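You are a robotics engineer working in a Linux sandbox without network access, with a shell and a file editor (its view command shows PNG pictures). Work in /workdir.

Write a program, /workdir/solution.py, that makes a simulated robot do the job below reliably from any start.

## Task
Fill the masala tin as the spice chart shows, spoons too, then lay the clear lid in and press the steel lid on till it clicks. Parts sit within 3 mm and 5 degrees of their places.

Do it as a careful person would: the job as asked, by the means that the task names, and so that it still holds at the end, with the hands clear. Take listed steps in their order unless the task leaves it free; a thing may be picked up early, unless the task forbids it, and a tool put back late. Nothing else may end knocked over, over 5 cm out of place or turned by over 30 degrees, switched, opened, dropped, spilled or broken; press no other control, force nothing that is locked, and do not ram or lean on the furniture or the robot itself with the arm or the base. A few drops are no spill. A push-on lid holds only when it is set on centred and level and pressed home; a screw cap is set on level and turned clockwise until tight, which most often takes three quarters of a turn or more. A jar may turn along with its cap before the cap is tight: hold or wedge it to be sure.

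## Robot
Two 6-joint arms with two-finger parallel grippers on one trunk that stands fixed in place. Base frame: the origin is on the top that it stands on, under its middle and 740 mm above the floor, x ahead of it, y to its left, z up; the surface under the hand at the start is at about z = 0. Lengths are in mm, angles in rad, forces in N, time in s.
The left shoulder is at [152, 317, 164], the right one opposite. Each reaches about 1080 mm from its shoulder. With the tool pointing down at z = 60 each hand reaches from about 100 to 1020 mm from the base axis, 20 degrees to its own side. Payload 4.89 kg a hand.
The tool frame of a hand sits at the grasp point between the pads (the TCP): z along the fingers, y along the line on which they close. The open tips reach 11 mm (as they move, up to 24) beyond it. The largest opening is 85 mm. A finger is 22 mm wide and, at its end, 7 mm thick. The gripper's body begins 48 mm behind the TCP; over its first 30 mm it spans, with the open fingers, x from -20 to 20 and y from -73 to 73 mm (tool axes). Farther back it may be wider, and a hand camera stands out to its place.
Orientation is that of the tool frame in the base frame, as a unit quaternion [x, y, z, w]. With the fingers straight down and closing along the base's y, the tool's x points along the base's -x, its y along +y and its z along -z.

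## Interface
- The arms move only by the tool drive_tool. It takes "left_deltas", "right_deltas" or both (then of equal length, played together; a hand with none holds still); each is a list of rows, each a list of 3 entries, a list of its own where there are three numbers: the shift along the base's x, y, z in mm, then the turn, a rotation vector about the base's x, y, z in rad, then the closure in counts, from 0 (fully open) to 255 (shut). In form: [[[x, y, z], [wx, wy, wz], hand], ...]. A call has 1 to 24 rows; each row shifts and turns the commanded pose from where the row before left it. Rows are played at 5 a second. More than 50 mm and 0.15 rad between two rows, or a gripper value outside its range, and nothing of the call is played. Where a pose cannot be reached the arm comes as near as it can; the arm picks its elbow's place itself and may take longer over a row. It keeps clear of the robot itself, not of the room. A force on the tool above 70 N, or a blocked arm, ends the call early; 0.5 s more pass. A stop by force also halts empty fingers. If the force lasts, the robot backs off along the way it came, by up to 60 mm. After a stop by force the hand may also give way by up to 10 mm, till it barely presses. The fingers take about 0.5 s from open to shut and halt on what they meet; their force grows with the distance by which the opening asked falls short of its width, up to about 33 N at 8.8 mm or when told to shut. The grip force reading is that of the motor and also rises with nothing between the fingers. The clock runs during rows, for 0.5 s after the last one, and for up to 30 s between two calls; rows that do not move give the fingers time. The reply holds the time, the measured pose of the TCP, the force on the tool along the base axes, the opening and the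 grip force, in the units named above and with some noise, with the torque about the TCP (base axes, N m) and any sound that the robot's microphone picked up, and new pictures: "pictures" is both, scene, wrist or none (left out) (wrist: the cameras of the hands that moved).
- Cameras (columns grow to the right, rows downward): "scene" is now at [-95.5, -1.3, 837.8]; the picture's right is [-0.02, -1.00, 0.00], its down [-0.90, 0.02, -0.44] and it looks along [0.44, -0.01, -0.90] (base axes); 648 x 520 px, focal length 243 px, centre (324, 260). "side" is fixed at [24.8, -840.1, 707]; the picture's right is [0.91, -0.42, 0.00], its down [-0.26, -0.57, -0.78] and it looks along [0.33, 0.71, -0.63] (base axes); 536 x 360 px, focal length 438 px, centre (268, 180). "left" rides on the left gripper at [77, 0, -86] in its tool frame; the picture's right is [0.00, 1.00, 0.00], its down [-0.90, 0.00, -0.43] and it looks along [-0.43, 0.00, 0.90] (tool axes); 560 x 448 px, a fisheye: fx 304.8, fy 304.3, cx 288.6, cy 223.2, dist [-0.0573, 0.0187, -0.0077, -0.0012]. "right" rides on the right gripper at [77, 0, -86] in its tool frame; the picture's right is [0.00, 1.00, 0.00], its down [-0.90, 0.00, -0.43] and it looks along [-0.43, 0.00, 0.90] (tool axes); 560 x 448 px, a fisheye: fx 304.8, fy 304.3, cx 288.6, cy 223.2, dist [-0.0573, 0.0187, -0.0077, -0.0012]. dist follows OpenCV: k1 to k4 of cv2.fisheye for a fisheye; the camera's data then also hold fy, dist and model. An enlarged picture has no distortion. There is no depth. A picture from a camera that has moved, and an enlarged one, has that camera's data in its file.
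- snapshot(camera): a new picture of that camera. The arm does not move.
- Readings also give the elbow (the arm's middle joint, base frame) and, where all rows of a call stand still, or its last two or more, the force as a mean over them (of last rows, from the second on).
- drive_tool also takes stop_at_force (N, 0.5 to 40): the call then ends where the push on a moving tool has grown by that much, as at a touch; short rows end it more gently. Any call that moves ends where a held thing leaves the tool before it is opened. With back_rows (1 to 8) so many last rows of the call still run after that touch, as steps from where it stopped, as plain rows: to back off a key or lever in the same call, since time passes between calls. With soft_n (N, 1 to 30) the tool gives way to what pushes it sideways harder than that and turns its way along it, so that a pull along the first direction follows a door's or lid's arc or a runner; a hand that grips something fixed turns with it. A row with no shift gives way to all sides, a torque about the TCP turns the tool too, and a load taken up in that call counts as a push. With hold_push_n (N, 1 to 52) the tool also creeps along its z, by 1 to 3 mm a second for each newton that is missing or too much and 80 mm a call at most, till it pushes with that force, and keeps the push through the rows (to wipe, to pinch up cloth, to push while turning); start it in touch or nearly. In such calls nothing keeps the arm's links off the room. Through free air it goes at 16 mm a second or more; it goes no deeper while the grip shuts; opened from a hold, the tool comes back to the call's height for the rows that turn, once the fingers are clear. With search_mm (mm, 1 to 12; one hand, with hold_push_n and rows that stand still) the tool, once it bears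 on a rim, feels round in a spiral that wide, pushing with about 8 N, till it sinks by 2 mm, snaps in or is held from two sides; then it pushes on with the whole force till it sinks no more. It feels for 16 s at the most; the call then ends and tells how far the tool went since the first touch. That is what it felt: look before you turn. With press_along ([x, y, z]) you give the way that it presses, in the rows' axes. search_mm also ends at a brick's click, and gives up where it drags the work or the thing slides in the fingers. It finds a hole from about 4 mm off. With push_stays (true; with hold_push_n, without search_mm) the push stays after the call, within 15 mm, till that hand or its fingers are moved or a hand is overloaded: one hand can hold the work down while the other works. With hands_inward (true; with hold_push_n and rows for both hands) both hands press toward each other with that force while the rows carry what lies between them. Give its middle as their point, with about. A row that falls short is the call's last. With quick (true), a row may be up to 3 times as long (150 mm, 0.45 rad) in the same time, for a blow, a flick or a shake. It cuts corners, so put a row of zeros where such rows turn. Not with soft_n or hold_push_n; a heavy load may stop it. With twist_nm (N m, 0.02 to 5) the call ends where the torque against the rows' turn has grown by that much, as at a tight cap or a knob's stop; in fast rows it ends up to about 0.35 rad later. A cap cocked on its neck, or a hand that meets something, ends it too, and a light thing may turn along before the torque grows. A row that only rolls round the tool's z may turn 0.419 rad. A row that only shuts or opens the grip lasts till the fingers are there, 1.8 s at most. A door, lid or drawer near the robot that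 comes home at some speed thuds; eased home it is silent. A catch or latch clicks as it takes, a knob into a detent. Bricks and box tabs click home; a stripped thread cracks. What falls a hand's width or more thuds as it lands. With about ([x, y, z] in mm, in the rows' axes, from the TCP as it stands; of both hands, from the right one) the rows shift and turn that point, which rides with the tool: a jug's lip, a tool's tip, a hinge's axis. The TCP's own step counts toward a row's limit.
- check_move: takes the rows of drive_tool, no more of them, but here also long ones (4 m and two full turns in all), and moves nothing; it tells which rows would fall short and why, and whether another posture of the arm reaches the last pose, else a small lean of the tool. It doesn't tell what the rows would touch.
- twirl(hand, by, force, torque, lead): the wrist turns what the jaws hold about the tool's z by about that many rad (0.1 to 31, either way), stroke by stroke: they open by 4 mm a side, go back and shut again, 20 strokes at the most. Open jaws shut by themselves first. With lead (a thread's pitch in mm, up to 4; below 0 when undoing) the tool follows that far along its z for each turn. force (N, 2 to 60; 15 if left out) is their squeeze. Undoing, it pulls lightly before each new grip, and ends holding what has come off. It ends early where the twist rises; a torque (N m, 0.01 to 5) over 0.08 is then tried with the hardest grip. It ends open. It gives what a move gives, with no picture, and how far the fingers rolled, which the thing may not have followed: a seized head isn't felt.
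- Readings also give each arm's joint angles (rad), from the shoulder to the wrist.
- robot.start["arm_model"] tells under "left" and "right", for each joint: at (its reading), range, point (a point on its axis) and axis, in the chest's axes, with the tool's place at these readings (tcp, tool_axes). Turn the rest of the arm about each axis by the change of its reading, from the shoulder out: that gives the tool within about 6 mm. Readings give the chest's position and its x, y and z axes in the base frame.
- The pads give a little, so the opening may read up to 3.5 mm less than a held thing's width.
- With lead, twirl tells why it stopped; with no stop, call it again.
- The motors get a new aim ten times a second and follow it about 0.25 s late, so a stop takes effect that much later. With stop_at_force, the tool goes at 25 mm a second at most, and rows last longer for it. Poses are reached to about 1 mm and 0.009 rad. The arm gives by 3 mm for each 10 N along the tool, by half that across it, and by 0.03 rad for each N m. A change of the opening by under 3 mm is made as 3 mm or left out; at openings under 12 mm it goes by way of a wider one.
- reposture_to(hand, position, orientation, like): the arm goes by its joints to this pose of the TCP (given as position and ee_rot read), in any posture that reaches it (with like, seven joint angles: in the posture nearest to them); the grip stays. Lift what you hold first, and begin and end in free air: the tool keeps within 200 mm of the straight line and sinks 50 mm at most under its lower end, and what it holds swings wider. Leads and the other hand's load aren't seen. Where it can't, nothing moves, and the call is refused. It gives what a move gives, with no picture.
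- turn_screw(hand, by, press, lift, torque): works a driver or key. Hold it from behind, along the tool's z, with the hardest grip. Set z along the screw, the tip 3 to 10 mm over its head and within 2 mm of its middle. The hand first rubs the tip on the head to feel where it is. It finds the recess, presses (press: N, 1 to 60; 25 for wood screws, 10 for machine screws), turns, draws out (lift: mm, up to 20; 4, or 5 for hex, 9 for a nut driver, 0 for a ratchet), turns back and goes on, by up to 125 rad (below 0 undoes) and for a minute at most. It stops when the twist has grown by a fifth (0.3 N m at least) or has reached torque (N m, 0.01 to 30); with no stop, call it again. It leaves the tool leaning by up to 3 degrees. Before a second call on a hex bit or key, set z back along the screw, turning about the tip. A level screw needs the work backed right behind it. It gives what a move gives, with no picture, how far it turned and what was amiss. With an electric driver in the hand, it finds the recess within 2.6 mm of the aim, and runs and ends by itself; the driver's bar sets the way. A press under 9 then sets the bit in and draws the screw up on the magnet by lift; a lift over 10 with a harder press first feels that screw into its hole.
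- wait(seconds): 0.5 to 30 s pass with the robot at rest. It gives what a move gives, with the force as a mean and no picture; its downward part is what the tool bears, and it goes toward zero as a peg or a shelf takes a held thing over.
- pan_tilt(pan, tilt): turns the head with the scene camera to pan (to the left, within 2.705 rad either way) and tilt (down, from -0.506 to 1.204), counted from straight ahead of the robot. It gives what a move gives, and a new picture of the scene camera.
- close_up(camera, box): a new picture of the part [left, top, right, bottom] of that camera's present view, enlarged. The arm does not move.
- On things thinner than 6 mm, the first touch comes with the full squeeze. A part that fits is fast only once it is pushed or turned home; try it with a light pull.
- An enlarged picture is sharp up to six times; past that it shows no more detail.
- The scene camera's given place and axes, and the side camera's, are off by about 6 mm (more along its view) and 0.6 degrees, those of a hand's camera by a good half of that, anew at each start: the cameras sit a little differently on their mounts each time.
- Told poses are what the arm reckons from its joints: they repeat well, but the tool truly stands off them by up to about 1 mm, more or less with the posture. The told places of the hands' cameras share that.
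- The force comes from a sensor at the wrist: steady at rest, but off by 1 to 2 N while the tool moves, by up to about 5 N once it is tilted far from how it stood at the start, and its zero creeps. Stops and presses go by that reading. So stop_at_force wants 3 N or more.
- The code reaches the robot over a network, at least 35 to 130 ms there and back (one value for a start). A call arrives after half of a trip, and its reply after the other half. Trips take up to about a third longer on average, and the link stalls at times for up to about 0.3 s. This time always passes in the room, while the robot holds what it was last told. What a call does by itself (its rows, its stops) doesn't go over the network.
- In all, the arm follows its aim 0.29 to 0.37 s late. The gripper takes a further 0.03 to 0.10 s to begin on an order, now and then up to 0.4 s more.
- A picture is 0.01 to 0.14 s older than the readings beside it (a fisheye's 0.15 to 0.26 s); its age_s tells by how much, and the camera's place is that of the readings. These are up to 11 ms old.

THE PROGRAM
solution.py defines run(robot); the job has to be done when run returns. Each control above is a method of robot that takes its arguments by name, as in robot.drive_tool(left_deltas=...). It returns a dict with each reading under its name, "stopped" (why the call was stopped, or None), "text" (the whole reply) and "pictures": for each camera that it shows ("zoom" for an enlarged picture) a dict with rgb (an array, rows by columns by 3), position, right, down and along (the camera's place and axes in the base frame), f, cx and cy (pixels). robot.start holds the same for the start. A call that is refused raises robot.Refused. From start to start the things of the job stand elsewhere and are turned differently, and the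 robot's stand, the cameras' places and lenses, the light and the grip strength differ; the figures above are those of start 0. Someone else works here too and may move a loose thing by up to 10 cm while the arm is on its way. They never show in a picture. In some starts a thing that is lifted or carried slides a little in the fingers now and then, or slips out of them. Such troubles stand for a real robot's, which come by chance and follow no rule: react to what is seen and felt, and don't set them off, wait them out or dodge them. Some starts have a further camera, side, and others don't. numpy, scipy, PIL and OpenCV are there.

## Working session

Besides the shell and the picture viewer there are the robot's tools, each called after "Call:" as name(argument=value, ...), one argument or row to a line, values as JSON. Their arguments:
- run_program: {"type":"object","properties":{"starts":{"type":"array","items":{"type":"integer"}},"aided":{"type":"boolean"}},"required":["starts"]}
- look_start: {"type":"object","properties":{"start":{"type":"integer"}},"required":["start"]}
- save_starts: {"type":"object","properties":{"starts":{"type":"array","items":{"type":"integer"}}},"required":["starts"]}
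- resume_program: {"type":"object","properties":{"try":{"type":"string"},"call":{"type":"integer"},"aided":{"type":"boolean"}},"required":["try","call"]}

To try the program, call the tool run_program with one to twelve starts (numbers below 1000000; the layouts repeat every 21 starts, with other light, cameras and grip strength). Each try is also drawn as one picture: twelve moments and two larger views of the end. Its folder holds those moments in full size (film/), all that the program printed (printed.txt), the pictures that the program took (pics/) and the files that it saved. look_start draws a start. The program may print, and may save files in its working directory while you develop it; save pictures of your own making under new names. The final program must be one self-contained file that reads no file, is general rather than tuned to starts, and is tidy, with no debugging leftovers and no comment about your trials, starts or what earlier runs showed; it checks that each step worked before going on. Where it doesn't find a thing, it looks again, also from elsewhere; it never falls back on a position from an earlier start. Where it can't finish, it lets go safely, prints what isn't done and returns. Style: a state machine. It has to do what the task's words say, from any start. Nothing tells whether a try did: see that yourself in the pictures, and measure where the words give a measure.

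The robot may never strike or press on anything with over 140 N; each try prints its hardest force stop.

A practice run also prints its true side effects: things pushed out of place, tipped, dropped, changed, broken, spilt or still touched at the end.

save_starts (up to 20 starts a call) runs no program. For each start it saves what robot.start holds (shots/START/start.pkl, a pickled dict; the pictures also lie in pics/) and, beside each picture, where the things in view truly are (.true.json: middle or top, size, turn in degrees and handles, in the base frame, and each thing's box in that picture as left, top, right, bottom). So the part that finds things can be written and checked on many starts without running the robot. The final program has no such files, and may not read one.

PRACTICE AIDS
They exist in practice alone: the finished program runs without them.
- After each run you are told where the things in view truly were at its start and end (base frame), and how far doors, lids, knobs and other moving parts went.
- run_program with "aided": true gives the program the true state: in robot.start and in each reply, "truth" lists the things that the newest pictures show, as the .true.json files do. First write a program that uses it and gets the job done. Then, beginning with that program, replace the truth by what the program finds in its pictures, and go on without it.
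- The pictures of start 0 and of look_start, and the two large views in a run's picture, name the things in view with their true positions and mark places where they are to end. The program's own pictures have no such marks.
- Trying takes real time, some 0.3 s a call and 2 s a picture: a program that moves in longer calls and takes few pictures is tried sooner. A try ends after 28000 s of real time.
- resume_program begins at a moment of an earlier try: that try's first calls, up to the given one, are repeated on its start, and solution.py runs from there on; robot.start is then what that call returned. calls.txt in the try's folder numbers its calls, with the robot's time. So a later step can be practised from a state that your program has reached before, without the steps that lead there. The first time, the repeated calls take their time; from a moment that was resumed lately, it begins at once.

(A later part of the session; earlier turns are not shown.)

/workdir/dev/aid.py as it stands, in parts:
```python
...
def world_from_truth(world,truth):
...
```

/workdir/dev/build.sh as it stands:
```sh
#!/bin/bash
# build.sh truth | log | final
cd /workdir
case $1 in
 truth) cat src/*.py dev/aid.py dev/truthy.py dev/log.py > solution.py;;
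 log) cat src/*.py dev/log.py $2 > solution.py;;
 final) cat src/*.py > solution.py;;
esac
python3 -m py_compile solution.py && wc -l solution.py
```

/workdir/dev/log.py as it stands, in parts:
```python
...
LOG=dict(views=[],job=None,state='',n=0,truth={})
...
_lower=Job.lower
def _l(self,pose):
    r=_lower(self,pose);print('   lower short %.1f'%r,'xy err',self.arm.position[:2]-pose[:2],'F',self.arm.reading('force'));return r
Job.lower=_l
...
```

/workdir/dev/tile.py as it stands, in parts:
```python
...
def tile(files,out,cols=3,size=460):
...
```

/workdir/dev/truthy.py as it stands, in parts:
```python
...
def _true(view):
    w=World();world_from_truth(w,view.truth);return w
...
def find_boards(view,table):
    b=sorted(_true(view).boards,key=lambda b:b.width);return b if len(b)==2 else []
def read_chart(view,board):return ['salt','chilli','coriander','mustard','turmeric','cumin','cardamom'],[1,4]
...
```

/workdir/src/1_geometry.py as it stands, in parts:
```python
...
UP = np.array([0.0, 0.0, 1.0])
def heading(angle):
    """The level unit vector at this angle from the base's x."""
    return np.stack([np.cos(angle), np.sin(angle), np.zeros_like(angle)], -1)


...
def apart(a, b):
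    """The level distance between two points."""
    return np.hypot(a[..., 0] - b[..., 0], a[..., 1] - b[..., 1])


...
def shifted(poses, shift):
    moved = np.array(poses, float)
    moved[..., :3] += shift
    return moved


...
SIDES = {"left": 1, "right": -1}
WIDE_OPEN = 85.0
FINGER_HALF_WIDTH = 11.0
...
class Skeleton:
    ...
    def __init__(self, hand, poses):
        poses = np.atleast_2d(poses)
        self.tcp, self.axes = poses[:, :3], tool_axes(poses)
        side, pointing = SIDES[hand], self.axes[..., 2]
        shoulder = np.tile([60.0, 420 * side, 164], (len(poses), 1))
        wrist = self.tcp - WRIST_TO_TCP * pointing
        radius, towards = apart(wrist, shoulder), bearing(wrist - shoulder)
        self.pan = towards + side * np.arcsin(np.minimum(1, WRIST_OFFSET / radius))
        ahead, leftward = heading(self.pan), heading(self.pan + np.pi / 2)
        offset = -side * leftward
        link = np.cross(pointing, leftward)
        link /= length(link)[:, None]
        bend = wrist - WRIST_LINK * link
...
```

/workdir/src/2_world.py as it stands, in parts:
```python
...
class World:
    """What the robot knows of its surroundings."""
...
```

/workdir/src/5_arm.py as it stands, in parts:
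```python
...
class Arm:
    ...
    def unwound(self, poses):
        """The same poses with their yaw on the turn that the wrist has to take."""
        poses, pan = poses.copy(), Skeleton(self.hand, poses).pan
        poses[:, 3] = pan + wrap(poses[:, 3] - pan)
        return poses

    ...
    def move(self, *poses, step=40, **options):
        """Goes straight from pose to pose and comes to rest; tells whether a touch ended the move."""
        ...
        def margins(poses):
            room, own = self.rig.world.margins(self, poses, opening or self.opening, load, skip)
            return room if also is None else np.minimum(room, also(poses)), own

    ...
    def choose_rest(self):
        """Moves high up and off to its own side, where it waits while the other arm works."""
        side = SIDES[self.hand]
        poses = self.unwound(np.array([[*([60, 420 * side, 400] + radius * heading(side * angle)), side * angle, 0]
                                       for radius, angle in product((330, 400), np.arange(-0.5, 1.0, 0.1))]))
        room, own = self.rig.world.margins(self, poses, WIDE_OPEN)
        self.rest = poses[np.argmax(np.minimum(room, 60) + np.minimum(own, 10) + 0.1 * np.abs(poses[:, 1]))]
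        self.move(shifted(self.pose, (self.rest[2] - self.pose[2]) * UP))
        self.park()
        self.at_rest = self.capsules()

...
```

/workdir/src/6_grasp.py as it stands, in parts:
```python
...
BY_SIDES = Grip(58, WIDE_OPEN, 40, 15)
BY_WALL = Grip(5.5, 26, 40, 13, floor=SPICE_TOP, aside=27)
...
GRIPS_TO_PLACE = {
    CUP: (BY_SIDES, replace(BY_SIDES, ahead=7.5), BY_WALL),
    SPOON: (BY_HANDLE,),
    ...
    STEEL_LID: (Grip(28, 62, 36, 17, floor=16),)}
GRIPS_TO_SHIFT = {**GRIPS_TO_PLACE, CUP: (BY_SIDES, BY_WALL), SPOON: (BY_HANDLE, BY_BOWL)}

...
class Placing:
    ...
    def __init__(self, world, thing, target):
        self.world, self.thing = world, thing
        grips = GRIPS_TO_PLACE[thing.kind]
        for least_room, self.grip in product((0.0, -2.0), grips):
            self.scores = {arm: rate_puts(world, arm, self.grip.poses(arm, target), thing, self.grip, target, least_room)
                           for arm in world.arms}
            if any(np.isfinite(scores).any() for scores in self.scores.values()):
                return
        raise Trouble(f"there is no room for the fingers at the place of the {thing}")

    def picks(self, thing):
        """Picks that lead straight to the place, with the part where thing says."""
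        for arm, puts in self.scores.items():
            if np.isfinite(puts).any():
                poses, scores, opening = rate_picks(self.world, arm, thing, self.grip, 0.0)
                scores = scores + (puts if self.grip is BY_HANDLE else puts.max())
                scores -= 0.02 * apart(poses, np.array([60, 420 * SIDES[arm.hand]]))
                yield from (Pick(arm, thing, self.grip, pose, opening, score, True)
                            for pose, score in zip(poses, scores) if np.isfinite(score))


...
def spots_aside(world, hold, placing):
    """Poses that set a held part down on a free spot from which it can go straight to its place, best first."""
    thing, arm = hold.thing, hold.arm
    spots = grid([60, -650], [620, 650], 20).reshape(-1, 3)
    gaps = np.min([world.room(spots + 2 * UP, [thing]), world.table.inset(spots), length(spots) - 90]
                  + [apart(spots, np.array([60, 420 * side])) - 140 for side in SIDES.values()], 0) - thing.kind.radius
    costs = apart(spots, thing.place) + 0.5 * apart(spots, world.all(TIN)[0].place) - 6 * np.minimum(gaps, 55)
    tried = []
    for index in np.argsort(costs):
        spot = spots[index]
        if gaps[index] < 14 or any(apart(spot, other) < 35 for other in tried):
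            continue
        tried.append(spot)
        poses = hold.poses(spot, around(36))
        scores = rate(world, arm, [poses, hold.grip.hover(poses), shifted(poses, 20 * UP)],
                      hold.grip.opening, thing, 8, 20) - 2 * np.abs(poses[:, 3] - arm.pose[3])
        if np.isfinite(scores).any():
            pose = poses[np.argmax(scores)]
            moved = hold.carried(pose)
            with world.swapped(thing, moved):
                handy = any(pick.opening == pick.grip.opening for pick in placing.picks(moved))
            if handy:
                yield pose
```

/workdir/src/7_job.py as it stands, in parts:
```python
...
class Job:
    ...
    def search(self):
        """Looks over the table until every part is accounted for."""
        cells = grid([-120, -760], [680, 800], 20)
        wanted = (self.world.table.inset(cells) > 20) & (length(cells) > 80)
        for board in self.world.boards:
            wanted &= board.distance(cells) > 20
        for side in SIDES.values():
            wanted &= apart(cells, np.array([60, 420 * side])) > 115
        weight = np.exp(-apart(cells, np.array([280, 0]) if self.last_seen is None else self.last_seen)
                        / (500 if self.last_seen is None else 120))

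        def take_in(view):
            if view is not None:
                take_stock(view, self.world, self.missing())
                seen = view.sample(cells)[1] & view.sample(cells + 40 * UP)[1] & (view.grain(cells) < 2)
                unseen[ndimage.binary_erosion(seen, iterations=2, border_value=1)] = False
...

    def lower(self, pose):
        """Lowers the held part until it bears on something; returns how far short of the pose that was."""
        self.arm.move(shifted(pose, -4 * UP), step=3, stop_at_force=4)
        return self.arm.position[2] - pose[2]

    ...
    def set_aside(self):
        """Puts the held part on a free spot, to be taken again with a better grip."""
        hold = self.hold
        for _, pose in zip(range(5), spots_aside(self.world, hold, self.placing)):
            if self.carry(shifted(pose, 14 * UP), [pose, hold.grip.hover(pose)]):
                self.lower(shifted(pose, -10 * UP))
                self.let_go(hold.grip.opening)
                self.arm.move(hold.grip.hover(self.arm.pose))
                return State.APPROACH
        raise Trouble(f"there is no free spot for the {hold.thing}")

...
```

```bash
cd /workdir; python3 - <<'E'
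s=open('src/5_arm.py').read()
a=s.index("        side = SIDES[self.hand]\n        poses = self.unwound(np.array([[*([60");b=s.index("        self.move(shifted(self.pose, (self.rest")
s=s[:a]+'''        angles = SIDES[self.hand] * np.arange(-0.5, 1.0, 0.1)
        places = SHOULDERS[self.hand] + 320 * heading(angles) + 240 * UP
        poses = np.column_stack([places, angles, np.zeros_like(angles)])
        room, own = self.rig.world.margins(self, poses, WIDE_OPEN)
        self.rest = poses[np.argmax(np.minimum(room, 50) + np.minimum(own, 10) - 40 * np.abs(angles - angles[6]))]
'''+s[b:]
open('src/5_arm.py','w').write(s)
s=open('src/1_geometry.py').read()
s=s.replace('''WIDE_OPEN = 85.0''','''SHOULDERS = {hand: np.array([60.0, 420 * side, 164]) for hand, side in SIDES.items()}
WIDE_OPEN = 85.0''').replace("np.tile([60.0, 420 * side, 164], (len(poses), 1))","np.tile(SHOULDERS[hand], (len(poses), 1))")
open('src/1_geometry.py','w').write(s)
s=open('src/6_grasp.py').read()
s=s.replace("np.array([60, 420 * SIDES[arm.hand]])","SHOULDERS[arm.hand]").replace("[apart(spots, np.array([60, 420 * side])) - 140 for side in SIDES.values()]","[apart(spots, shoulder) - 140 for shoulder in SHOULDERS.values()]")
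open('src/6_grasp.py','w').write(s)
s=open('src/7_job.py').read()
s=s.replace('''        for side in SIDES.values():
            wanted &= apart(cells, np.array([60, 420 * side])) > 115''','''        for shoulder in SHOULDERS.values():
            wanted &= apart(cells, shoulder) > 115''')
open('src/7_job.py','w').write(s)
s=open('dev/truthy.py').read()
s=s.replace("b=sorted(_true(view).boards,key=lambda b:b.width)","w=World();world_from_truth(w,LOG['job'].rig.robot.start['truth']);b=sorted(w.boards,key=lambda b:b.width)")
open('dev/truthy.py','w').write(s)
E
dev/build.sh truth
```

```text
1481 solution.py
```

Call:
run_program(
  starts=[0],
  aided=true,
)

```text
start 0: the program ran to its end; ended at 1043 s after 697 calls; force stops 1, the hardest at 70 N; side effects: none; picture: runs/019_start0/film.png
truly, at the start (base frame, mm): masala tin middle [300.0, 27.0, 33.0], turned -90.0 degrees; salt cup middle [454.0, -195.0, 20.0], turned -123.0 degrees; turmeric cup middle [288.0, -204.0, 20.0], turned -134.0 degrees; mustard cup middle [506.0, 125.0, 20.0], turned -104.0 degrees; coriander cup middle [128.0, 239.0, 20.0], turned -9.0 degrees; chilli cup middle [145.0, 83.0, 20.0], turned -47.0 degrees; cardamom cup middle [319.0, 175.0, 20.0], turned 91.0 degrees; cumin cup middle [451.0, -62.0, 20.0], turned -159.0 degrees; spice spoon middle [203.0, -96.0, 5.0], turned -8.0 degrees; spice spoon middle [301.0, 473.0, 5.0], turned -162.0 degrees; clear inner lid middle [331.0, 313.0, 9.0], turned -179.0 degrees; masala tin lid middle [338.0, -436.0, 18.0], turned 4.0 degrees; spice chart middle [625.0, -144.0, 133.0], turned -83.0 degrees; masala tin leaflet middle [662.0, 247.0, 133.0], turned -90.0 degrees
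truly, at the end (base frame, mm): masala tin middle [300.0, 27.0, 33.0], turned -90.0 degrees; salt cup middle [300.0, 27.0, 24.0], turned -88.0 degrees; turmeric cup middle [239.0, 28.0, 24.0], turned 13.0 degrees; mustard cup middle [270.0, -25.0, 24.0], turned 162.0 degrees; coriander cup middle [331.0, -26.0, 24.0], turned -32.0 degrees; chilli cup middle [361.0, 26.0, 24.0], turned -7.0 degrees; cardamom cup middle [218.0, 212.0, 20.0], turned 94.0 degrees; cumin cup middle [270.0, 79.0, 24.0], turned -79.0 degrees; spice spoon middle [203.0, -96.0, 5.0], turned -8.0 degrees; spice spoon middle [301.0, 473.0, 5.0], turned -162.0 degrees; clear inner lid middle [331.0, 313.0, 9.0], turned -179.0 degrees; masala tin lid middle [338.0, -436.0, 18.0], turned 4.0 degrees
cardamom cup 
[554] t834 cpu0.3 approach cardamom cup left [200.  191.   44.4 -30.    0. ] w58 a0.0 o85.0 direct True s30
[558] t841 cpu0.0 grasp cardamom cup w 57.3
   lower short 13.8 xy err [-0.   0.2] F [-0.5  0.1  0.2]
   lower short 13.8 xy err [0.1 0.3] F [0.2 0.4 0.9]
[562] t864 cpu0.4 put cardamom cup 
   lower short 10.4 xy err [-0.3  0.6] F [0.3 0.6 0.2]
[577] t871 cpu0.1 set_aside cardamom cup 
[582] t876 cpu0.3 approach cardamom cup left [200.  190.   44.4 -30.    0. ] w58 a0.0 o85.0 direct True s30
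[586] t882 cpu0.0 grasp cardamom cup w 57.6
   hold True [-1.  -1.3  0.6] w 57.6
   lower short 13.6 xy err [0.4 0.2] F [-0.5 -0.2  0.8]
[590] t898 cpu0.3 put cardamom cup 
   lower short 10.3 xy err [0.1 0.6] F [-0.3  0.6 -0.4]
[603] t906 cpu0.1 set_aside cardamom cup 
[608] t911 cpu0.3 approach cardamom cup left [200.  191.   44.4 -30.    0. ] w58 a0.0 o85.0 direct True s30
[612] t917 cpu0.0 grasp cardamom cup w 56.8
   lower short 14.8 xy err [ 0.3 -0.2] F [-0.1  0.3  0.7]
   lower short 14.9 xy err [ 0.1 -0.5] F [-0.1  0.   1.1]
   lower short 14.7 xy err [-0.8 -0.2] F [-0.2  0.1  0.8]
[616] t946 cpu0.4 put cardamom cup 
   lower short 11.1 xy err [ 0.6 -0.5] F [ 0.2  0.8 -0.1]
[633] t954 cpu0.1 set_aside cardamom cup 
[638] t959 cpu0.3 approach cardamom cup left [201.  190.   44.4 -30.    0. ] w58 a0.0 o85.0 direct True s30
[642] t965 cpu0.0 grasp cardamom cup w 57.6
   lower short 14.3 xy err [-0.3  0.2] F [-0.2  1.   0.5]
   lower short 13.9 xy err [-0.2  0.3] F [-0.3  0.4  1.5]
   lower short 14.4 xy err [-0.1  0.3] F [-0.1  0.1  0.8]
   lower short 14.7 xy err [-0.3 -0.7] F [0.2 1.2 0.7]
[646] t1001 cpu0.4 put cardamom cup 
   lower short 10.5 xy err [0.5 0.4] F [ 0.   0.3 -0.5]
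[665] t1008 cpu0.1 set_aside cardamom cup 
[670] t1013 cpu0.3 approach cardamom cup left [201.  190.   44.4 -30.    0. ] w58 a0.0 o85.0 direct True s30
[674] t1019 cpu0.0 grasp cardamom cup w 62.1
grasp: stopped in row 4 (left hand): the force on the tool passed its limit at 70 N (the readings are from after the stop); the commanded pose is now the measured one
[678] t1021 cpu0.0 recover cardamom cup 
[679] t1024 cpu0.1 search cardamom cup 
[683] t1034 cpu0.0 nudge chilli cup 
[690] t1039 cpu0.1 inspect chilli cup saltcu:0.0 mustcu:0.5 turmcu:1.1 coricu:1.0 chilcu:1.1 cumicu:0.5
Not done: place the cardamom cup, place the chilli spoon, place the turmeric spoon, place the clear lid, place the steel lid, press the steel lid on
[695] t1043 cpu0.0 finish cardamom cup
```

```bash
cd /workdir; head -62 runs/019_start0/printed.txt | cut -c1-150; grep -n moved runs/019_start0/printed.txt
```

```text
[0] t14 cpu0.5 survey None 
[11] t16 cpu0.1 read_chart None 
[13] t17 cpu0.2 search None 
[19] t57 cpu0.8 calibrate None 
[52] t65 cpu0.2 approach salt cup right [ 454.  -195.    44.4   12.     0. ] w58 a0.0 o85.0 direct True s46
[57] t71 cpu0.0 grasp salt cup w 57.6
   lower short 0.2 xy err [-0.1  0.1] F [0.5 0.2 0.8]
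[61] t86 cpu0.2 put salt cup 
[70] t89 cpu0.1 inspect salt cup saltcu:0.0
[75] t98 cpu0.2 approach mustard cup left [506.  125.   44.4 -18.    0. ] w58 a0.0 o85.0 direct True s44
[81] t104 cpu0.0 grasp mustard cup w 57.6
   lower short 0.1 xy err [0.6 0.4] F [-0.3  0.4  0.3]
[85] t119 cpu0.2 put mustard cup 
[94] t123 cpu0.1 inspect mustard cup saltcu:0.0 mustcu:0.5
[99] t131 cpu0.2 approach turmeric cup right [ 288.  -204.    44.4   18.     0. ] w58 a0.0 o85.0 direct True s42
[105] t137 cpu0.0 grasp turmeric cup w 57.3
   lower short 0.1 xy err [ 0.7 -0.4] F [0.2 0.2 0.3]
[109] t154 cpu0.2 put turmeric cup 
[118] t158 cpu0.1 inspect turmeric cup saltcu:0.0 mustcu:0.5 turmcu:1.8
[123] t170 cpu0.0 nudge turmeric cup 
[130] t174 cpu0.1 inspect turmeric cup saltcu:0.0 mustcu:0.5 turmcu:1.1
[135] t185 cpu2.3 approach coriander cup left [130.1 235.8  40.9 -57.   27. ] w58 a0.0 o85.0 direct False s22
[141] t191 cpu0.0 grasp coriander cup w 57.6
   lower short 9.8 xy err [0.5 0.1] F [-0.5  1.3  0.8]
[145] t198 cpu0.4 set_aside coriander cup 
[150] t202 cpu0.3 approach coriander cup left [181.  211.   44.4 -27.    0. ] w58 a0.0 o85.0 direct True s37
[154] t208 cpu0.0 grasp coriander cup w 57.3
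   lower short -0.1 xy err [0.9 0.2] F [ 0.6 -0.3  1.3]
[158] t223 cpu0.3 put coriander cup 
[167] t227 cpu0.1 inspect coriander cup saltcu:0.0 mustcu:0.5 turmcu:1.1 coricu:1.0
[172] t231 cpu0.2 approach chilli cup left [145.   83.   44.4 -21.    0. ] w58 a0.0 o85.0 direct True s41
[176] t237 cpu0.0 grasp chilli cup w 57.6
   lower short -0.2 xy err [ 0.5 -0.2] F [-0.5  0.4  0.2]
[180] t252 cpu0.2 put chilli cup 
[189] t256 cpu0.1 inspect chilli cup saltcu:0.0 mustcu:0.5 turmcu:1.1 coricu:1.0 chilcu:0.5
[194] t264 cpu0.2 approach cumin cup right [451.  -62.   44.4  24.    0. ] w58 a0.0 o85.0 direct True s34
[200] t270 cpu0.0 grasp cumin cup w 57.6
   lower short 0.4 xy err [0.4 0. ] F [ 0.6 -0.4  1. ]
[204] t286 cpu0.2 put cumin cup 
[213] t290 cpu0.1 inspect cumin cup saltcu:0.0 mustcu:0.5 turmcu:1.1 coricu:1.0 chilcu:0.5 cumicu:0.5
[218] t298 cpu0.2 approach cardamom cup left [319.  175.   44.4 -69.    0. ] w58 a0.0 o85.0 direct True s27
[224] t304 cpu0.0 grasp cardamom cup w 57.6
   lower short 14.3 xy err [ 1.3 -0.5] F [-0.5 -0.2  1.4]
   lower short 14.4 xy err [0.  0.3] F [-0.8  0.1  0.7]
   lower short 14.1 xy err [0.3 0.4] F [ 0.1 -0.1  0.2]
   lower short 14.0 xy err [-0.6  0.7] F [-0.9  0.3  0.5]
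[228] t341 cpu0.4 put cardamom cup 
   lower short 10.1 xy err [-0.3 -0.4] F [ 0.4 -0.1  0.6]
[247] t348 cpu0.1 set_aside cardamom cup 
[252] t354 cpu0.3 approach cardamom cup left [200.  189.   44.4 -30.    0. ] w58 a0.0 o85.0 direct True s27
[256] t360 cpu0.0 grasp cardamom cup w 57.6
   lower short 37.1 xy err [ 0.7 -0.4] F [0.2 0.3 1.1]
   lower short 36.9 xy err [-0.1 -0.4] F [-0.3  0.3  0.9]
   lower short 37.1 xy err [ 0.2 -0.6] F [ 0.  -0.2  0.8]
   lower short 36.8 xy err [ 0.1 -0.2] F [ 0.  -0.2  1. ]
[260] t389 cpu0.4 put cardamom cup 
   lower short 10.5 xy err [-0.3  0.1] F [0.5 0.2 0.1]
[279] t397 cpu0.1 set_aside cardamom cup 
[284] t399 cpu0.3 approach cardamom cup left [200.  190.   44.4 -30.    0. ] w58 a0.0 o85.0 direct True s27
[288] t405 cpu0.0 grasp cardamom cup w 57.6
   lower short 14.3 xy err [ 0.3 -0.6] F [0.1 0.1 0.3]
   lower short 14.2 xy err [0.3 0.6] F [0.4 0.9 1. ]
```

```bash
cd /workdir; ls -l --time-style=full-iso runs/019_start0 | cut -c30-; ls -l --time-style=full-iso solution.py | cut -c30-; ls runs/019_start0/pics/*.png | wc -l; for d in runs/011_*; do stat -c '%y' $d/film.png; done | cut -c12-19 | tr '\n' ' '; for d in runs/010_*; do stat -c '%y' $d/film.png; done | cut -c12-19 | tr '\n' ' '; tail -1 runs/011_start0/calls.txt | cut -c1-80
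python3 - <<'E'
s=open('src/6_grasp.py').read()
s=s.replace("product((0.0, -2.0), grips)","product((1.2, 0.0, -2.0), grips)")
s=s.replace("(BY_SIDES, replace(BY_SIDES, ahead=7.5), BY_WALL)","(BY_SIDES, BY_WALL)")
open('src/6_grasp.py','w').write(s)
s=open('src/7_job.py').read()
s=s.replace('''        self.arm.move(shifted(pose, -4 * UP), step=3''','''        self.arm.move(shifted(pose, -beyond * UP), step=4''').replace("def lower(self, pose):","def lower(self, pose, beyond=4):").replace("self.lower(shifted(pose, -10 * UP))","self.lower(pose, beyond=14)")
open('src/7_job.py','w').write(s)
s=open('dev/log.py').read()
s=s.replace("def _l(self,pose):\n    r=_lower(self,pose)","def _l(self,pose,**k):\n    r=_lower(self,pose,**k)")
open('dev/log.py','w').write(s)
E
dev/build.sh truth
```

```text
5541 1970-01-01 00:00:00.000000000 +0000 calls.txt
4096 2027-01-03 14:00:46.422180751 +0000 film
2136 1970-01-01 00:00:00.000000000 +0000 film.png
2288 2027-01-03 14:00:03.369454611 +0000 pics
0201 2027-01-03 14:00:08.250179141 +0000 printed.txt
6999 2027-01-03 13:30:26.308476499 +0000 solution.py
1308 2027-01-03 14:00:08.290179142 +0000 views.pkl
9 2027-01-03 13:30:12.340448298 +0000 solution.py
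167
00:00:00 00:00:00 00:00:00 00:00:00 00:00:00 00:00:00 00:00:00 00:00:00 00:00:00 00:00:00 00:00:00 00:00:00 00:00:00 00:00:00 00:00:00 00:00:00 227 306.2 s drive_tool
1481 solution.py
```

Call:
run_program(
  starts=[1,11,16],
  aided=true,
)

```text
start 1: the program ran to its end; ended at 425 s after 300 calls; force stops 0; side effects: none; picture: runs/020_start1/film.png
truly, at the start (base frame, mm): masala tin middle [276.0, 186.0, 33.0], turned -96.0 degrees; salt cup middle [292.0, -178.0, 20.0], turned 54.0 degrees; turmeric cup middle [109.0, 22.0, 20.0], turned -161.0 degrees; mustard cup middle [420.0, 549.0, 20.0], turned 149.0 degrees; coriander cup middle [445.0, 171.0, 20.0], turned 36.0 degrees; chilli cup middle [214.0, 345.0, 20.0], turned -109.0 degrees; cardamom cup middle [222.0, 0.0, 20.0], turned 123.0 degrees; cumin cup middle [362.0, -2.0, 20.0], turned 158.0 degrees; spice spoon middle [480.0, 447.0, 5.0], turned -5.0 degrees; spice spoon middle [382.0, 412.0, 5.0], turned 160.0 degrees; clear inner lid middle [246.0, 589.0, 9.0], turned 83.0 degrees; masala tin lid middle [90.0, -210.0, 18.0], turned 163.0 degrees; spice chart middle [583.0, -80.0, 133.0], turned -91.0 degrees; masala tin leaflet middle [653.0, 424.0, 133.0], turned -93.0 degrees
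truly, at the end (base frame, mm): masala tin middle [248.0, 190.0, 33.0], turned -95.0 degrees; salt cup middle [249.0, 191.0, 24.0], turned 143.0 degrees; turmeric cup middle [189.0, 194.0, 24.0], turned -159.0 degrees; mustard cup middle [215.0, 140.0, 24.0], turned 159.0 degrees; coriander cup middle [275.0, 135.0, 24.0], turned 2.0 degrees; chilli cup middle [310.0, 185.0, 24.0], turned 170.0 degrees; cardamom cup middle [282.0, 240.0, 24.0], turned -151.0 degrees; cumin cup middle [224.0, 245.0, 24.0], turned 117.0 degrees; spice spoon middle [480.0, 447.0, 5.0], turned -5.0 degrees; spice spoon middle [309.0, 188.0, 33.0], turned -99.0 degrees; clear inner lid middle [246.0, 589.0, 9.0], turned 83.0 degrees; masala tin lid middle [90.0, -210.0, 18.0], turned 163.0 degrees; masala tin leaflet middle [653.0, 424.0, 133.0], turned -93.0 degrees
] t391 cpu2.8 approach chilli spoon 
approach: the spoon is out of reach
[298] t391 cpu0.0 recover chilli spoon 
[298] t391 cpu2.8 approach chilli spoon 
approach: the spoon is out of reach
[298] t391 cpu0.0 recover chilli spoon 
[298] t391 cpu2.8 approach chilli spoon 
approach: the spoon is out of reach
[298] t391 cpu0.0 recover chilli spoon 
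[298] t391 cpu2.8 approach chilli spoon 
approach: the spoon is out of reach
[298] t391 cpu0.0 recover chilli spoon 
[298] t391 cpu2.8 approach chilli spoon 
approach: the spoon is out of reach
[298] t391 cpu0.0 recover chilli spoon 
[298] t391 cpu2.8 approach chilli spoon 
approach: the spoon is out of reach
[298] t391 cpu0.0 recover chilli spoon 
[298] t391 cpu2.8 approach chilli spoon 
approach: the spoon is out of reach
[298] t391 cpu0.0 recover chilli spoon 
[298] t391 cpu2.7 approach chilli spoon 
approach: the spoon is out of reach
[298] t391 cpu0.0 recover chilli spoon 
[298] t391 cpu2.8 approach chilli spoon 
approach: the spoon is out of reach
[298] t391 cpu0.0 recover chilli spoon 
[298] t391 cpu2.8 approach chilli spoon 
approach: the spoon is out of reach
[298] t391 cpu0.0 recover chilli spoon 
[298] t391 cpu2.8 approach chilli spoon 
approach: the spoon is out of reach
[298] t391 cpu0.0 recover chilli spoon 
[298] t391 cpu2.8 approach chilli spoon 
approach: the spoon is out of reach
[298] t391 cpu0.0 recover chilli spoon 
[298] t391 cpu2.8 approach chilli spoon 
approach: the spoon is out of reach
[298] t391 cpu0.0 recover chilli spoon 
[298] t391 cpu2.8 approach chilli spoon 
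approach: the spoon is out of reach
[298] t391 cpu0.0 recover chilli spoon 
[298] t391 cpu2.8 approach chilli spoon 
approach: the spoon is out of reach
[298] t391 cpu0.0 recover chilli spoon 
[298] t391 cpu2.8 approach chilli spoon 
approach: the spoon is out of reach
[298] t391 cpu0.0 recover chilli spoon 
[298] t391 cpu2.8 approach chilli spoon 
approach: the spoon is out of reach
[298] t391 cpu0.0 recover chilli spoon 
[298] t391 cpu3.0 approach chilli spoon 
approach: the spoon is out of reach
[298] t391 cpu0.0 recover chilli spoon 
[298] t391 cpu2.9 approach chilli spoon 
approach: the spoon is out of reach
[298] t391 cpu0.0 recover chilli spoon 
[298] t391 cpu2.8 approach chilli spoon 
approach: the spoon is out of reach
[298] t391 cpu0.0 recover chilli spoon 
Not done: place the chilli spoon, place the turmeric spoon, place the clear lid, place the steel lid, press the steel lid on
[298] t425 cpu0.0 finish chilli spoon

start 11: the program ran to its end; ended at 536 s after 375 calls; force stops 0; side effects: none; picture: runs/020_start11/film.png
truly, at the start (base frame, mm): masala tin middle [207.0, 93.0, 33.0], turned -125.0 degrees; salt cup middle [72.0, -249.0, 20.0], turned 15.0 degrees; turmeric cup middle [-17.0, 147.0, 20.0], turned -14.0 degrees; mustard cup middle [547.0, 282.0, 20.0], turned -37.0 degrees; coriander cup middle [462.0, 132.0, 20.0], turned -126.0 degrees; chilli cup middle [351.0, 202.0, 20.0], turned 130.0 degrees; cardamom cup middle [174.0, -133.0, 20.0], turned -160.0 degrees; cumin cup middle [378.0, 82.0, 20.0], turned -129.0 degrees; spice spoon middle [44.0, 223.0, 5.0], turned -168.0 degrees; spice spoon middle [474.0, 353.0, 5.0], turned 161.0 degrees; clear inner lid middle [252.0, 396.0, 9.0], turned -43.0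 degrees; masala tin lid middle [-94.0, -188.0, 18.0], turned -131.0 degrees; masala tin leaflet middle [659.0, 90.0, 133.0], turned -124.0 degrees; spice chart middle [400.0, -255.0, 133.0], turned -118.0 degrees
truly, at the end (base frame, mm): masala tin middle [230.0, 77.0, 33.0], turned -125.0 degrees; salt cup middle [228.0, 79.0, 24.0], turned 113.0 degrees; turmeric cup middle [176.0, 109.0, 24.0], turned 19.0 degrees; mustard cup middle [175.0, 48.0, 24.0], turned 179.0 degrees; coriander cup middle [226.0, 18.0, 24.0], turned -180.0 degrees; chilli cup middle [279.0, 47.0, 24.0], turned 130.0 degrees; cardamom cup middle [281.0, 107.0, 24.0], turned 165.0 degrees; cumin cup middle [229.0, 138.0, 24.0], turned -28.0 degrees; spice spoon middle [279.0, 48.0, 33.0], turned -119.0 degrees; spice spoon middle [177.0, 112.0, 33.0], turned -125.0 degrees; clear inner lid middle [252.0, 396.0, 9.0], turned -43.0 degrees; masala tin lid middle [-94.0, -188.0, 18.0], turned -131.0 degrees; spice chart middle [400.0, -255.0, 133.0], turned -118.0 degrees
 is out of reach
[373] t501 cpu0.0 recover turmeric spoon 
[373] t501 cpu2.6 approach turmeric spoon 
approach: the spoon is out of reach
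[373] t501 cpu0.0 recover turmeric spoon 
[373] t501 cpu2.6 approach turmeric spoon 
approach: the spoon is out of reach
[373] t501 cpu0.0 recover turmeric spoon 
[373] t501 cpu2.6 approach turmeric spoon 
approach: the spoon is out of reach
[373] t501 cpu0.0 recover turmeric spoon 
[373] t501 cpu2.6 approach turmeric spoon 
approach: the spoon is out of reach
[373] t501 cpu0.0 recover turmeric spoon 
[373] t501 cpu2.6 approach turmeric spoon 
approach: the spoon is out of reach
[373] t501 cpu0.0 recover turmeric spoon 
[373] t501 cpu2.6 approach turmeric spoon 
approach: the spoon is out of reach
[373] t501 cpu0.0 recover turmeric spoon 
[373] t501 cpu2.6 approach turmeric spoon 
approach: the spoon is out of reach
[373] t501 cpu0.0 recover turmeric spoon 
[373] t501 cpu2.5 approach turmeric spoon 
approach: the spoon is out of reach
[373] t501 cpu0.0 recover turmeric spoon 
[373] t501 cpu2.6 approach turmeric spoon 
approach: the spoon is out of reach
[373] t501 cpu0.0 recover turmeric spoon 
[373] t501 cpu2.6 approach turmeric spoon 
approach: the spoon is out of reach
[373] t501 cpu0.0 recover turmeric spoon 
[373] t501 cpu2.6 approach turmeric spoon 
approach: the spoon is out of reach
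[373] t501 cpu0.0 recover turmeric spoon 
[373] t501 cpu2.7 approach turmeric spoon 
approach: the spoon is out of reach
[373] t501 cpu0.0 recover turmeric spoon 
[373] t501 cpu2.7 approach turmeric spoon 
approach: the spoon is out of reach
[373] t501 cpu0.0 recover turmeric spoon 
[373] t501 cpu2.6 approach turmeric spoon 
approach: the spoon is out of reach
[373] t501 cpu0.0 recover turmeric spoon 
[373] t501 cpu2.8 approach turmeric spoon 
approach: the spoon is out of reach
[373] t501 cpu0.0 recover turmeric spoon 
[373] t501 cpu2.8 approach turmeric spoon 
approach: the spoon is out of reach
[373] t501 cpu0.0 recover turmeric spoon 
[373] t501 cpu2.7 approach turmeric spoon 
approach: the spoon is out of reach
[373] t501 cpu0.0 recover turmeric spoon 
[373] t501 cpu2.7 approach turmeric spoon 
approach: the spoon is out of reach
[373] t501 cpu0.0 recover turmeric spoon 
[373] t501 cpu2.7 approach turmeric spoon 
approach: the spoon is out of reach
[373] t501 cpu0.0 recover turmeric spoon 
Not done: place the turmeric spoon, place the clear lid, place the steel lid, press the steel lid on
[373] t536 cpu0.0 finish turmeric spoon

start 16: the program ran to its end; ended at 436 s after 286 calls; force stops 0; side effects: none; picture: runs/020_start16/film.png
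truly, at the start (base frame, mm): masala tin middle [191.0, -105.0, 33.0], turned -79.0 degrees; salt cup middle [527.0, -421.0, 20.0], turned 83.0 degrees; turmeric cup middle [356.0, -34.0, 20.0], turned 160.0 degrees; mustard cup middle [372.0, 202.0, 20.0], turned 105.0 degrees; coriander cup middle [457.0, 14.0, 20.0], turned 160.0 degrees; chilli cup middle [101.0, 32.0, 20.0], turned -156.0 degrees; cardamom cup middle [418.0, -148.0, 20.0], turned 90.0 degrees; cumin cup middle [456.0, -288.0, 20.0], turned -32.0 degrees; spice spoon middle [319.0, 50.0, 5.0], turned 120.0 degrees; spice spoon middle [341.0, 124.0, 5.0], turned -161.0 degrees; clear inner lid middle [111.0, 218.0, 9.0], turned 97.0 degrees; masala tin lid middle [304.0, -522.0, 18.0], turned 61.0 degrees; spice chart middle [657.0, -250.0, 133.0], turned -82.0 degrees; masala tin leaflet middle [610.0, 154.0, 133.0], turned -75.0 degrees
truly, at the end (base frame, mm): masala tin middle [165.0, -111.0, 33.0], turned -79.0 degrees; salt cup middle [166.0, -110.0, 24.0], turned 145.0 degrees; turmeric cup middle [106.0, -122.0, 24.0], turned -109.0 degrees; mustard cup middle [144.0, -167.0, 24.0], turned 113.0 degrees; coriander cup middle [205.0, -156.0, 24.0], turned 90.0 degrees; chilli cup middle [226.0, -99.0, 24.0], turned 155.0 degrees; cardamom cup middle [186.0, -54.0, 24.0], turned -105.0 degrees; cumin cup middle [126.0, -63.0, 24.0], turned 83.0 degrees; spice spoon middle [225.0, -96.0, 33.0], turned -78.0 degrees; spice spoon middle [341.0, 124.0, 5.0], turned -161.0 degrees; clear inner lid middle [111.0, 218.0, 9.0], turned 97.0 degrees; masala tin lid middle [304.0, -522.0, 18.0], turned 61.0 degrees
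] t402 cpu2.8 approach chilli spoon 
approach: the spoon is out of reach
[284] t402 cpu0.0 recover chilli spoon 
[284] t402 cpu2.8 approach chilli spoon 
approach: the spoon is out of reach
[284] t402 cpu0.0 recover chilli spoon 
[284] t402 cpu2.8 approach chilli spoon 
approach: the spoon is out of reach
[284] t402 cpu0.0 recover chilli spoon 
[284] t402 cpu2.8 approach chilli spoon 
approach: the spoon is out of reach
[284] t402 cpu0.0 recover chilli spoon 
[284] t402 cpu2.8 approach chilli spoon 
approach: the spoon is out of reach
[284] t402 cpu0.0 recover chilli spoon 
[284] t402 cpu3.0 approach chilli spoon 
approach: the spoon is out of reach
[284] t402 cpu0.0 recover chilli spoon 
[284] t402 cpu2.8 approach chilli spoon 
approach: the spoon is out of reach
[284] t402 cpu0.0 recover chilli spoon 
[284] t402 cpu2.8 approach chilli spoon 
approach: the spoon is out of reach
[284] t402 cpu0.0 recover chilli spoon 
[284] t402 cpu2.8 approach chilli spoon 
approach: the spoon is out of reach
[284] t402 cpu0.0 recover chilli spoon 
[284] t402 cpu2.8 approach chilli spoon 
approach: the spoon is out of reach
[284] t402 cpu0.0 recover chilli spoon 
[284] t402 cpu2.8 approach chilli spoon 
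approach: the spoon is out of reach
[284] t402 cpu0.0 recover chilli spoon 
[284] t402 cpu2.8 approach chilli spoon 
approach: the spoon is out of reach
[284] t402 cpu0.0 recover chilli spoon 
[284] t402 cpu2.8 approach chilli spoon 
approach: the spoon is out of reach
[284] t402 cpu0.0 recover chilli spoon 
[284] t402 cpu2.8 approach chilli spoon 
approach: the spoon is out of reach
[284] t402 cpu0.0 recover chilli spoon 
[284] t402 cpu2.8 approach chilli spoon 
approach: the spoon is out of reach
[284] t402 cpu0.0 recover chilli spoon 
[284] t402 cpu2.8 approach chilli spoon 
approach: the spoon is out of reach
[284] t402 cpu0.0 recover chilli spoon 
[284] t402 cpu2.8 approach chilli spoon 
approach: the spoon is out of reach
[284] t402 cpu0.0 recover chilli spoon 
[284] t402 cpu2.8 approach chilli spoon 
approach: the spoon is out of reach
[284] t402 cpu0.0 recover chilli spoon 
[284] t402 cpu2.7 approach chilli spoon 
approach: the spoon is out of reach
[284] t402 cpu0.0 recover chilli spoon 
[284] t402 cpu2.8 approach chilli spoon 
approach: the spoon is out of reach
[284] t402 cpu0.0 recover chilli spoon 
Not done: place the chilli spoon, place the turmeric spoon, place the clear lid, place the steel lid, press the steel lid on
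[284] t436 cpu0.0 finish chilli spoon
```

```bash
cd /workdir; for s in 1 11 16; do echo == $s; stat -c '%y' runs/020_start$s/printed.txt runs/020_start$s/solution.py | cut -c12-19 | tr '\n' ' '; echo; grep -n -m1 -B22 "out of reach" runs/020_start$s/printed.txt | cut -d- -f2- | cut -c1-170 | tail -19; grep -E "moved|hold|tilt|TEXT|nudge" runs/020_start$s/printed.txt | cut -c1-140| head -12; done
```

```text
== 1
14:12:52 14:02:08 
[217] t297 cpu0.0 nudge cardamom cup 
[224] t301 cpu0.1 inspect cardamom cup saltcu:1.0 mustcu:0.6 turmcu:0.4 coricu:0.8 chilcu:0.9 cumicu:0.7 cardcu:2.4
[229] t310 cpu0.0 nudge cardamom cup 
[236] t314 cpu0.1 inspect cardamom cup saltcu:1.0 mustcu:0.6 turmcu:0.4 coricu:0.8 chilcu:0.9 cumicu:0.7 cardcu:1.6
[241] t319 cpu0.1 approach chilli spoon left [373.1 415.2  27.5 -20.    0. ] w8 a0.0 o30 direct True s25
[245] t324 cpu0.0 grasp chilli spoon w 8.0
   lower short -0.4 xy err [-0.4  0.5] F [ 0.5 -0.1  1.3]
[249] t335 cpu0.2 put chilli spoon 
[257] t340 cpu0.1 inspect chilli spoon saltcu:1.0 mustcu:0.6 turmcu:0.4 coricu:0.8 chilcu:2.7 cumicu:0.7 cardcu:1.6 chilsp:2.0/-4.0deg
[262] t353 cpu0.0 nudge chilli cup 
[267] t357 cpu0.1 inspect chilli cup saltcu:1.0 mustcu:0.6 turmcu:0.4 coricu:0.8 chilcu:2.7 cumicu:0.7 cardcu:1.6 chilsp:2.0/-4.0deg
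[272] t363 cpu0.0 nudge chilli cup 
[276] t367 cpu0.1 inspect chilli cup saltcu:1.0 mustcu:0.6 turmcu:0.4 coricu:0.8 chilcu:2.7 cumicu:0.7 cardcu:1.6 chilsp:2.0/-4.0deg
[281] t377 cpu0.0 nudge chilli cup 
[288] t381 cpu0.1 inspect chilli cup saltcu:1.0 mustcu:0.6 turmcu:0.4 coricu:0.8 chilcu:1.3 cumicu:0.7 cardcu:1.6 chilsp:3.3/-4.0deg
   moved spoon [336. 183.  28.] [310. 187.   4.]
[293] t386 cpu0.1 approach chilli spoon left [ 334.4  173.6   55.5 -100.     0. ] w8 a0.0 o14 direct True s-2
[297] t386 cpu2.8 approach chilli spoon 
63:approach: the spoon is out of reach
   hold True [0.3 3.  0.1] w 5.2
[217] t297 cpu0.0 nudge cardamom cup 
[229] t310 cpu0.0 nudge cardamom cup 
[262] t353 cpu0.0 nudge chilli cup 
[272] t363 cpu0.0 nudge chilli cup 
[281] t377 cpu0.0 nudge chilli cup 
   moved spoon [336. 183.  28.] [310. 187.   4.]
== 11
14:15:42 14:02:08 
[296] t402 cpu0.0 grasp chilli spoon w 8.1
   lower short 0.3 xy err [ 0.6 -0. ] F [0.5 0.9 1.6]
[300] t414 cpu0.1 put chilli spoon 
[308] t418 cpu0.1 inspect chilli spoon saltcu:0.0 mustcu:0.2 turmcu:0.7 coricu:0.6 chilcu:2.9 cumicu:0.8 cardcu:0.9 chilsp:1.5/2.5deg
[313] t430 cpu0.0 nudge chilli cup 
[320] t434 cpu0.1 inspect chilli cup saltcu:0.0 mustcu:0.2 turmcu:0.7 coricu:0.6 chilcu:0.6 cumicu:0.8 cardcu:0.9 chilsp:0.8/2.5deg
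[325] t438 cpu0.1 approach turmeric spoon left [465.  356.1  27.5 -19.    0. ] w8 a0.0 o30 direct True s25
[329] t443 cpu0.0 grasp turmeric spoon w 8.1
   lower short 0.2 xy err [-0.3 -0.9] F [0.7 0.7 0.8]
[333] t456 cpu0.1 put turmeric spoon 
[341] t460 cpu0.1 inspect turmeric spoon saltcu:0.0 mustcu:1.1 turmcu:4.3 coricu:0.6 chilcu:0.6 cumicu:0.8 cardcu:0.9 chilsp:0.8/2.5deg turmsp:2.1/-4.5deg
[346] t474 cpu0.0 nudge turmeric cup 
[351] t478 cpu0.1 inspect turmeric cup saltcu:0.0 mustcu:1.1 turmcu:4.3 coricu:0.6 chilcu:0.6 cumicu:0.8 cardcu:0.9 chilsp:0.8/2.5deg turmsp:2.1/-4.5deg
[356] t488 cpu0.0 nudge turmeric cup 
[363] t492 cpu0.1 inspect turmeric cup saltcu:0.0 mustcu:1.1 turmcu:0.8 coricu:0.6 chilcu:0.6 cumicu:0.8 cardcu:0.9 chilsp:0.8/2.5deg turmsp:2.1/-3.5deg
   moved spoon [157. 126.  28.] [177. 112.   4.]
[368] t497 cpu0.1 approach turmeric spoon left [ 151.6  118.2   55.5 -125.     0. ] w8 a0.0 o14 direct True s2
[372] t497 cpu2.6 approach turmeric spoon 
78:approach: the spoon is out of reach
[95] t134 cpu0.0 nudge salt cup 
[107] t147 cpu0.0 nudge salt cup 
[119] t166 cpu0.0 nudge salt cup 
[175] t242 cpu0.0 nudge turmeric cup 
   true tilt 3
   hold True [ 0.4  1.8 -0.6] w 5.2
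   true tilt 3
[313] t430 cpu0.0 nudge chilli cup 
[346] t474 cpu0.0 nudge turmeric cup 
[356] t488 cpu0.0 nudge turmeric cup 
   moved spoon [157. 126.  28.] [177. 112.   4.]
== 16
14:13:27 14:02:07 
   true tilt 3
   hold True [ 0.6  2.1 -0.7] w 5.2
   true tilt 3
   hold True [-2.   0.4  0.7] w 4.8
   lower short 1.0 xy err [-0.1 -0. ] F [-0.4  0.4 -0.1]
[227] t323 cpu0.3 put cardamom cup 
[235] t329 cpu0.1 inspect cardamom cup saltcu:0.0 mustcu:0.8 turmcu:0.5 coricu:0.7 chilcu:1.1 cumicu:1.0 cardcu:0.2
[240] t338 cpu0.1 approach chilli spoon left [314.2  58.2  27.5 -60.    0. ] w8 a0.0 o30 direct True s29
[246] t343 cpu0.1 grasp chilli spoon w 8.0
   hold True [-0.7 -1.4 -0.2] w 8.0
   lower short -0.3 xy err [0.3 0.6] F [0.9 0.1 0.3]
[250] t357 cpu0.2 put chilli spoon 
[258] t362 cpu0.1 inspect chilli spoon saltcu:0.0 mustcu:0.8 turmcu:0.5 coricu:0.7 chilcu:2.1 cumicu:1.0 cardcu:0.2 chilsp:1.5/1.5deg
[263] t379 cpu0.0 nudge chilli cup 
[271] t384 cpu0.1 inspect chilli cup saltcu:0.0 mustcu:0.8 turmcu:0.5 coricu:0.7 chilcu:0.5 cumicu:1.0 cardcu:0.2 chilsp:4.0/2.5deg
   moved spoon [250. -90.  28.] [225. -96.   4.]
[276] t397 cpu0.2 approach chilli spoon right [252.1 -99.3  55.5 103.    0. ] w8 a0.0 o14 direct True s3
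[283] t397 cpu2.8 approach chilli spoon 
71:approach: the spoon is out of reach
   hold True [-0.4 -0.2  4. ] w 56.4
   hold False [-0.7 -0.3  5.8] w 56.4
   hold True [-1.  -1.3  0.1] w 56.4
   true tilt 3
   hold True [ 0.3  2.3 -0.7] w 5.2
   true tilt 3
   hold True [ 0.6  2.1 -0.7] w 5.2
   true tilt 3
   hold True [-2.   0.4  0.7] w 4.8
   hold True [-0.7 -1.4 -0.2] w 8.0
[263] t379 cpu0.0 nudge chilli cup 
   moved spoon [250. -90.  28.] [225. -96.   4.]
```

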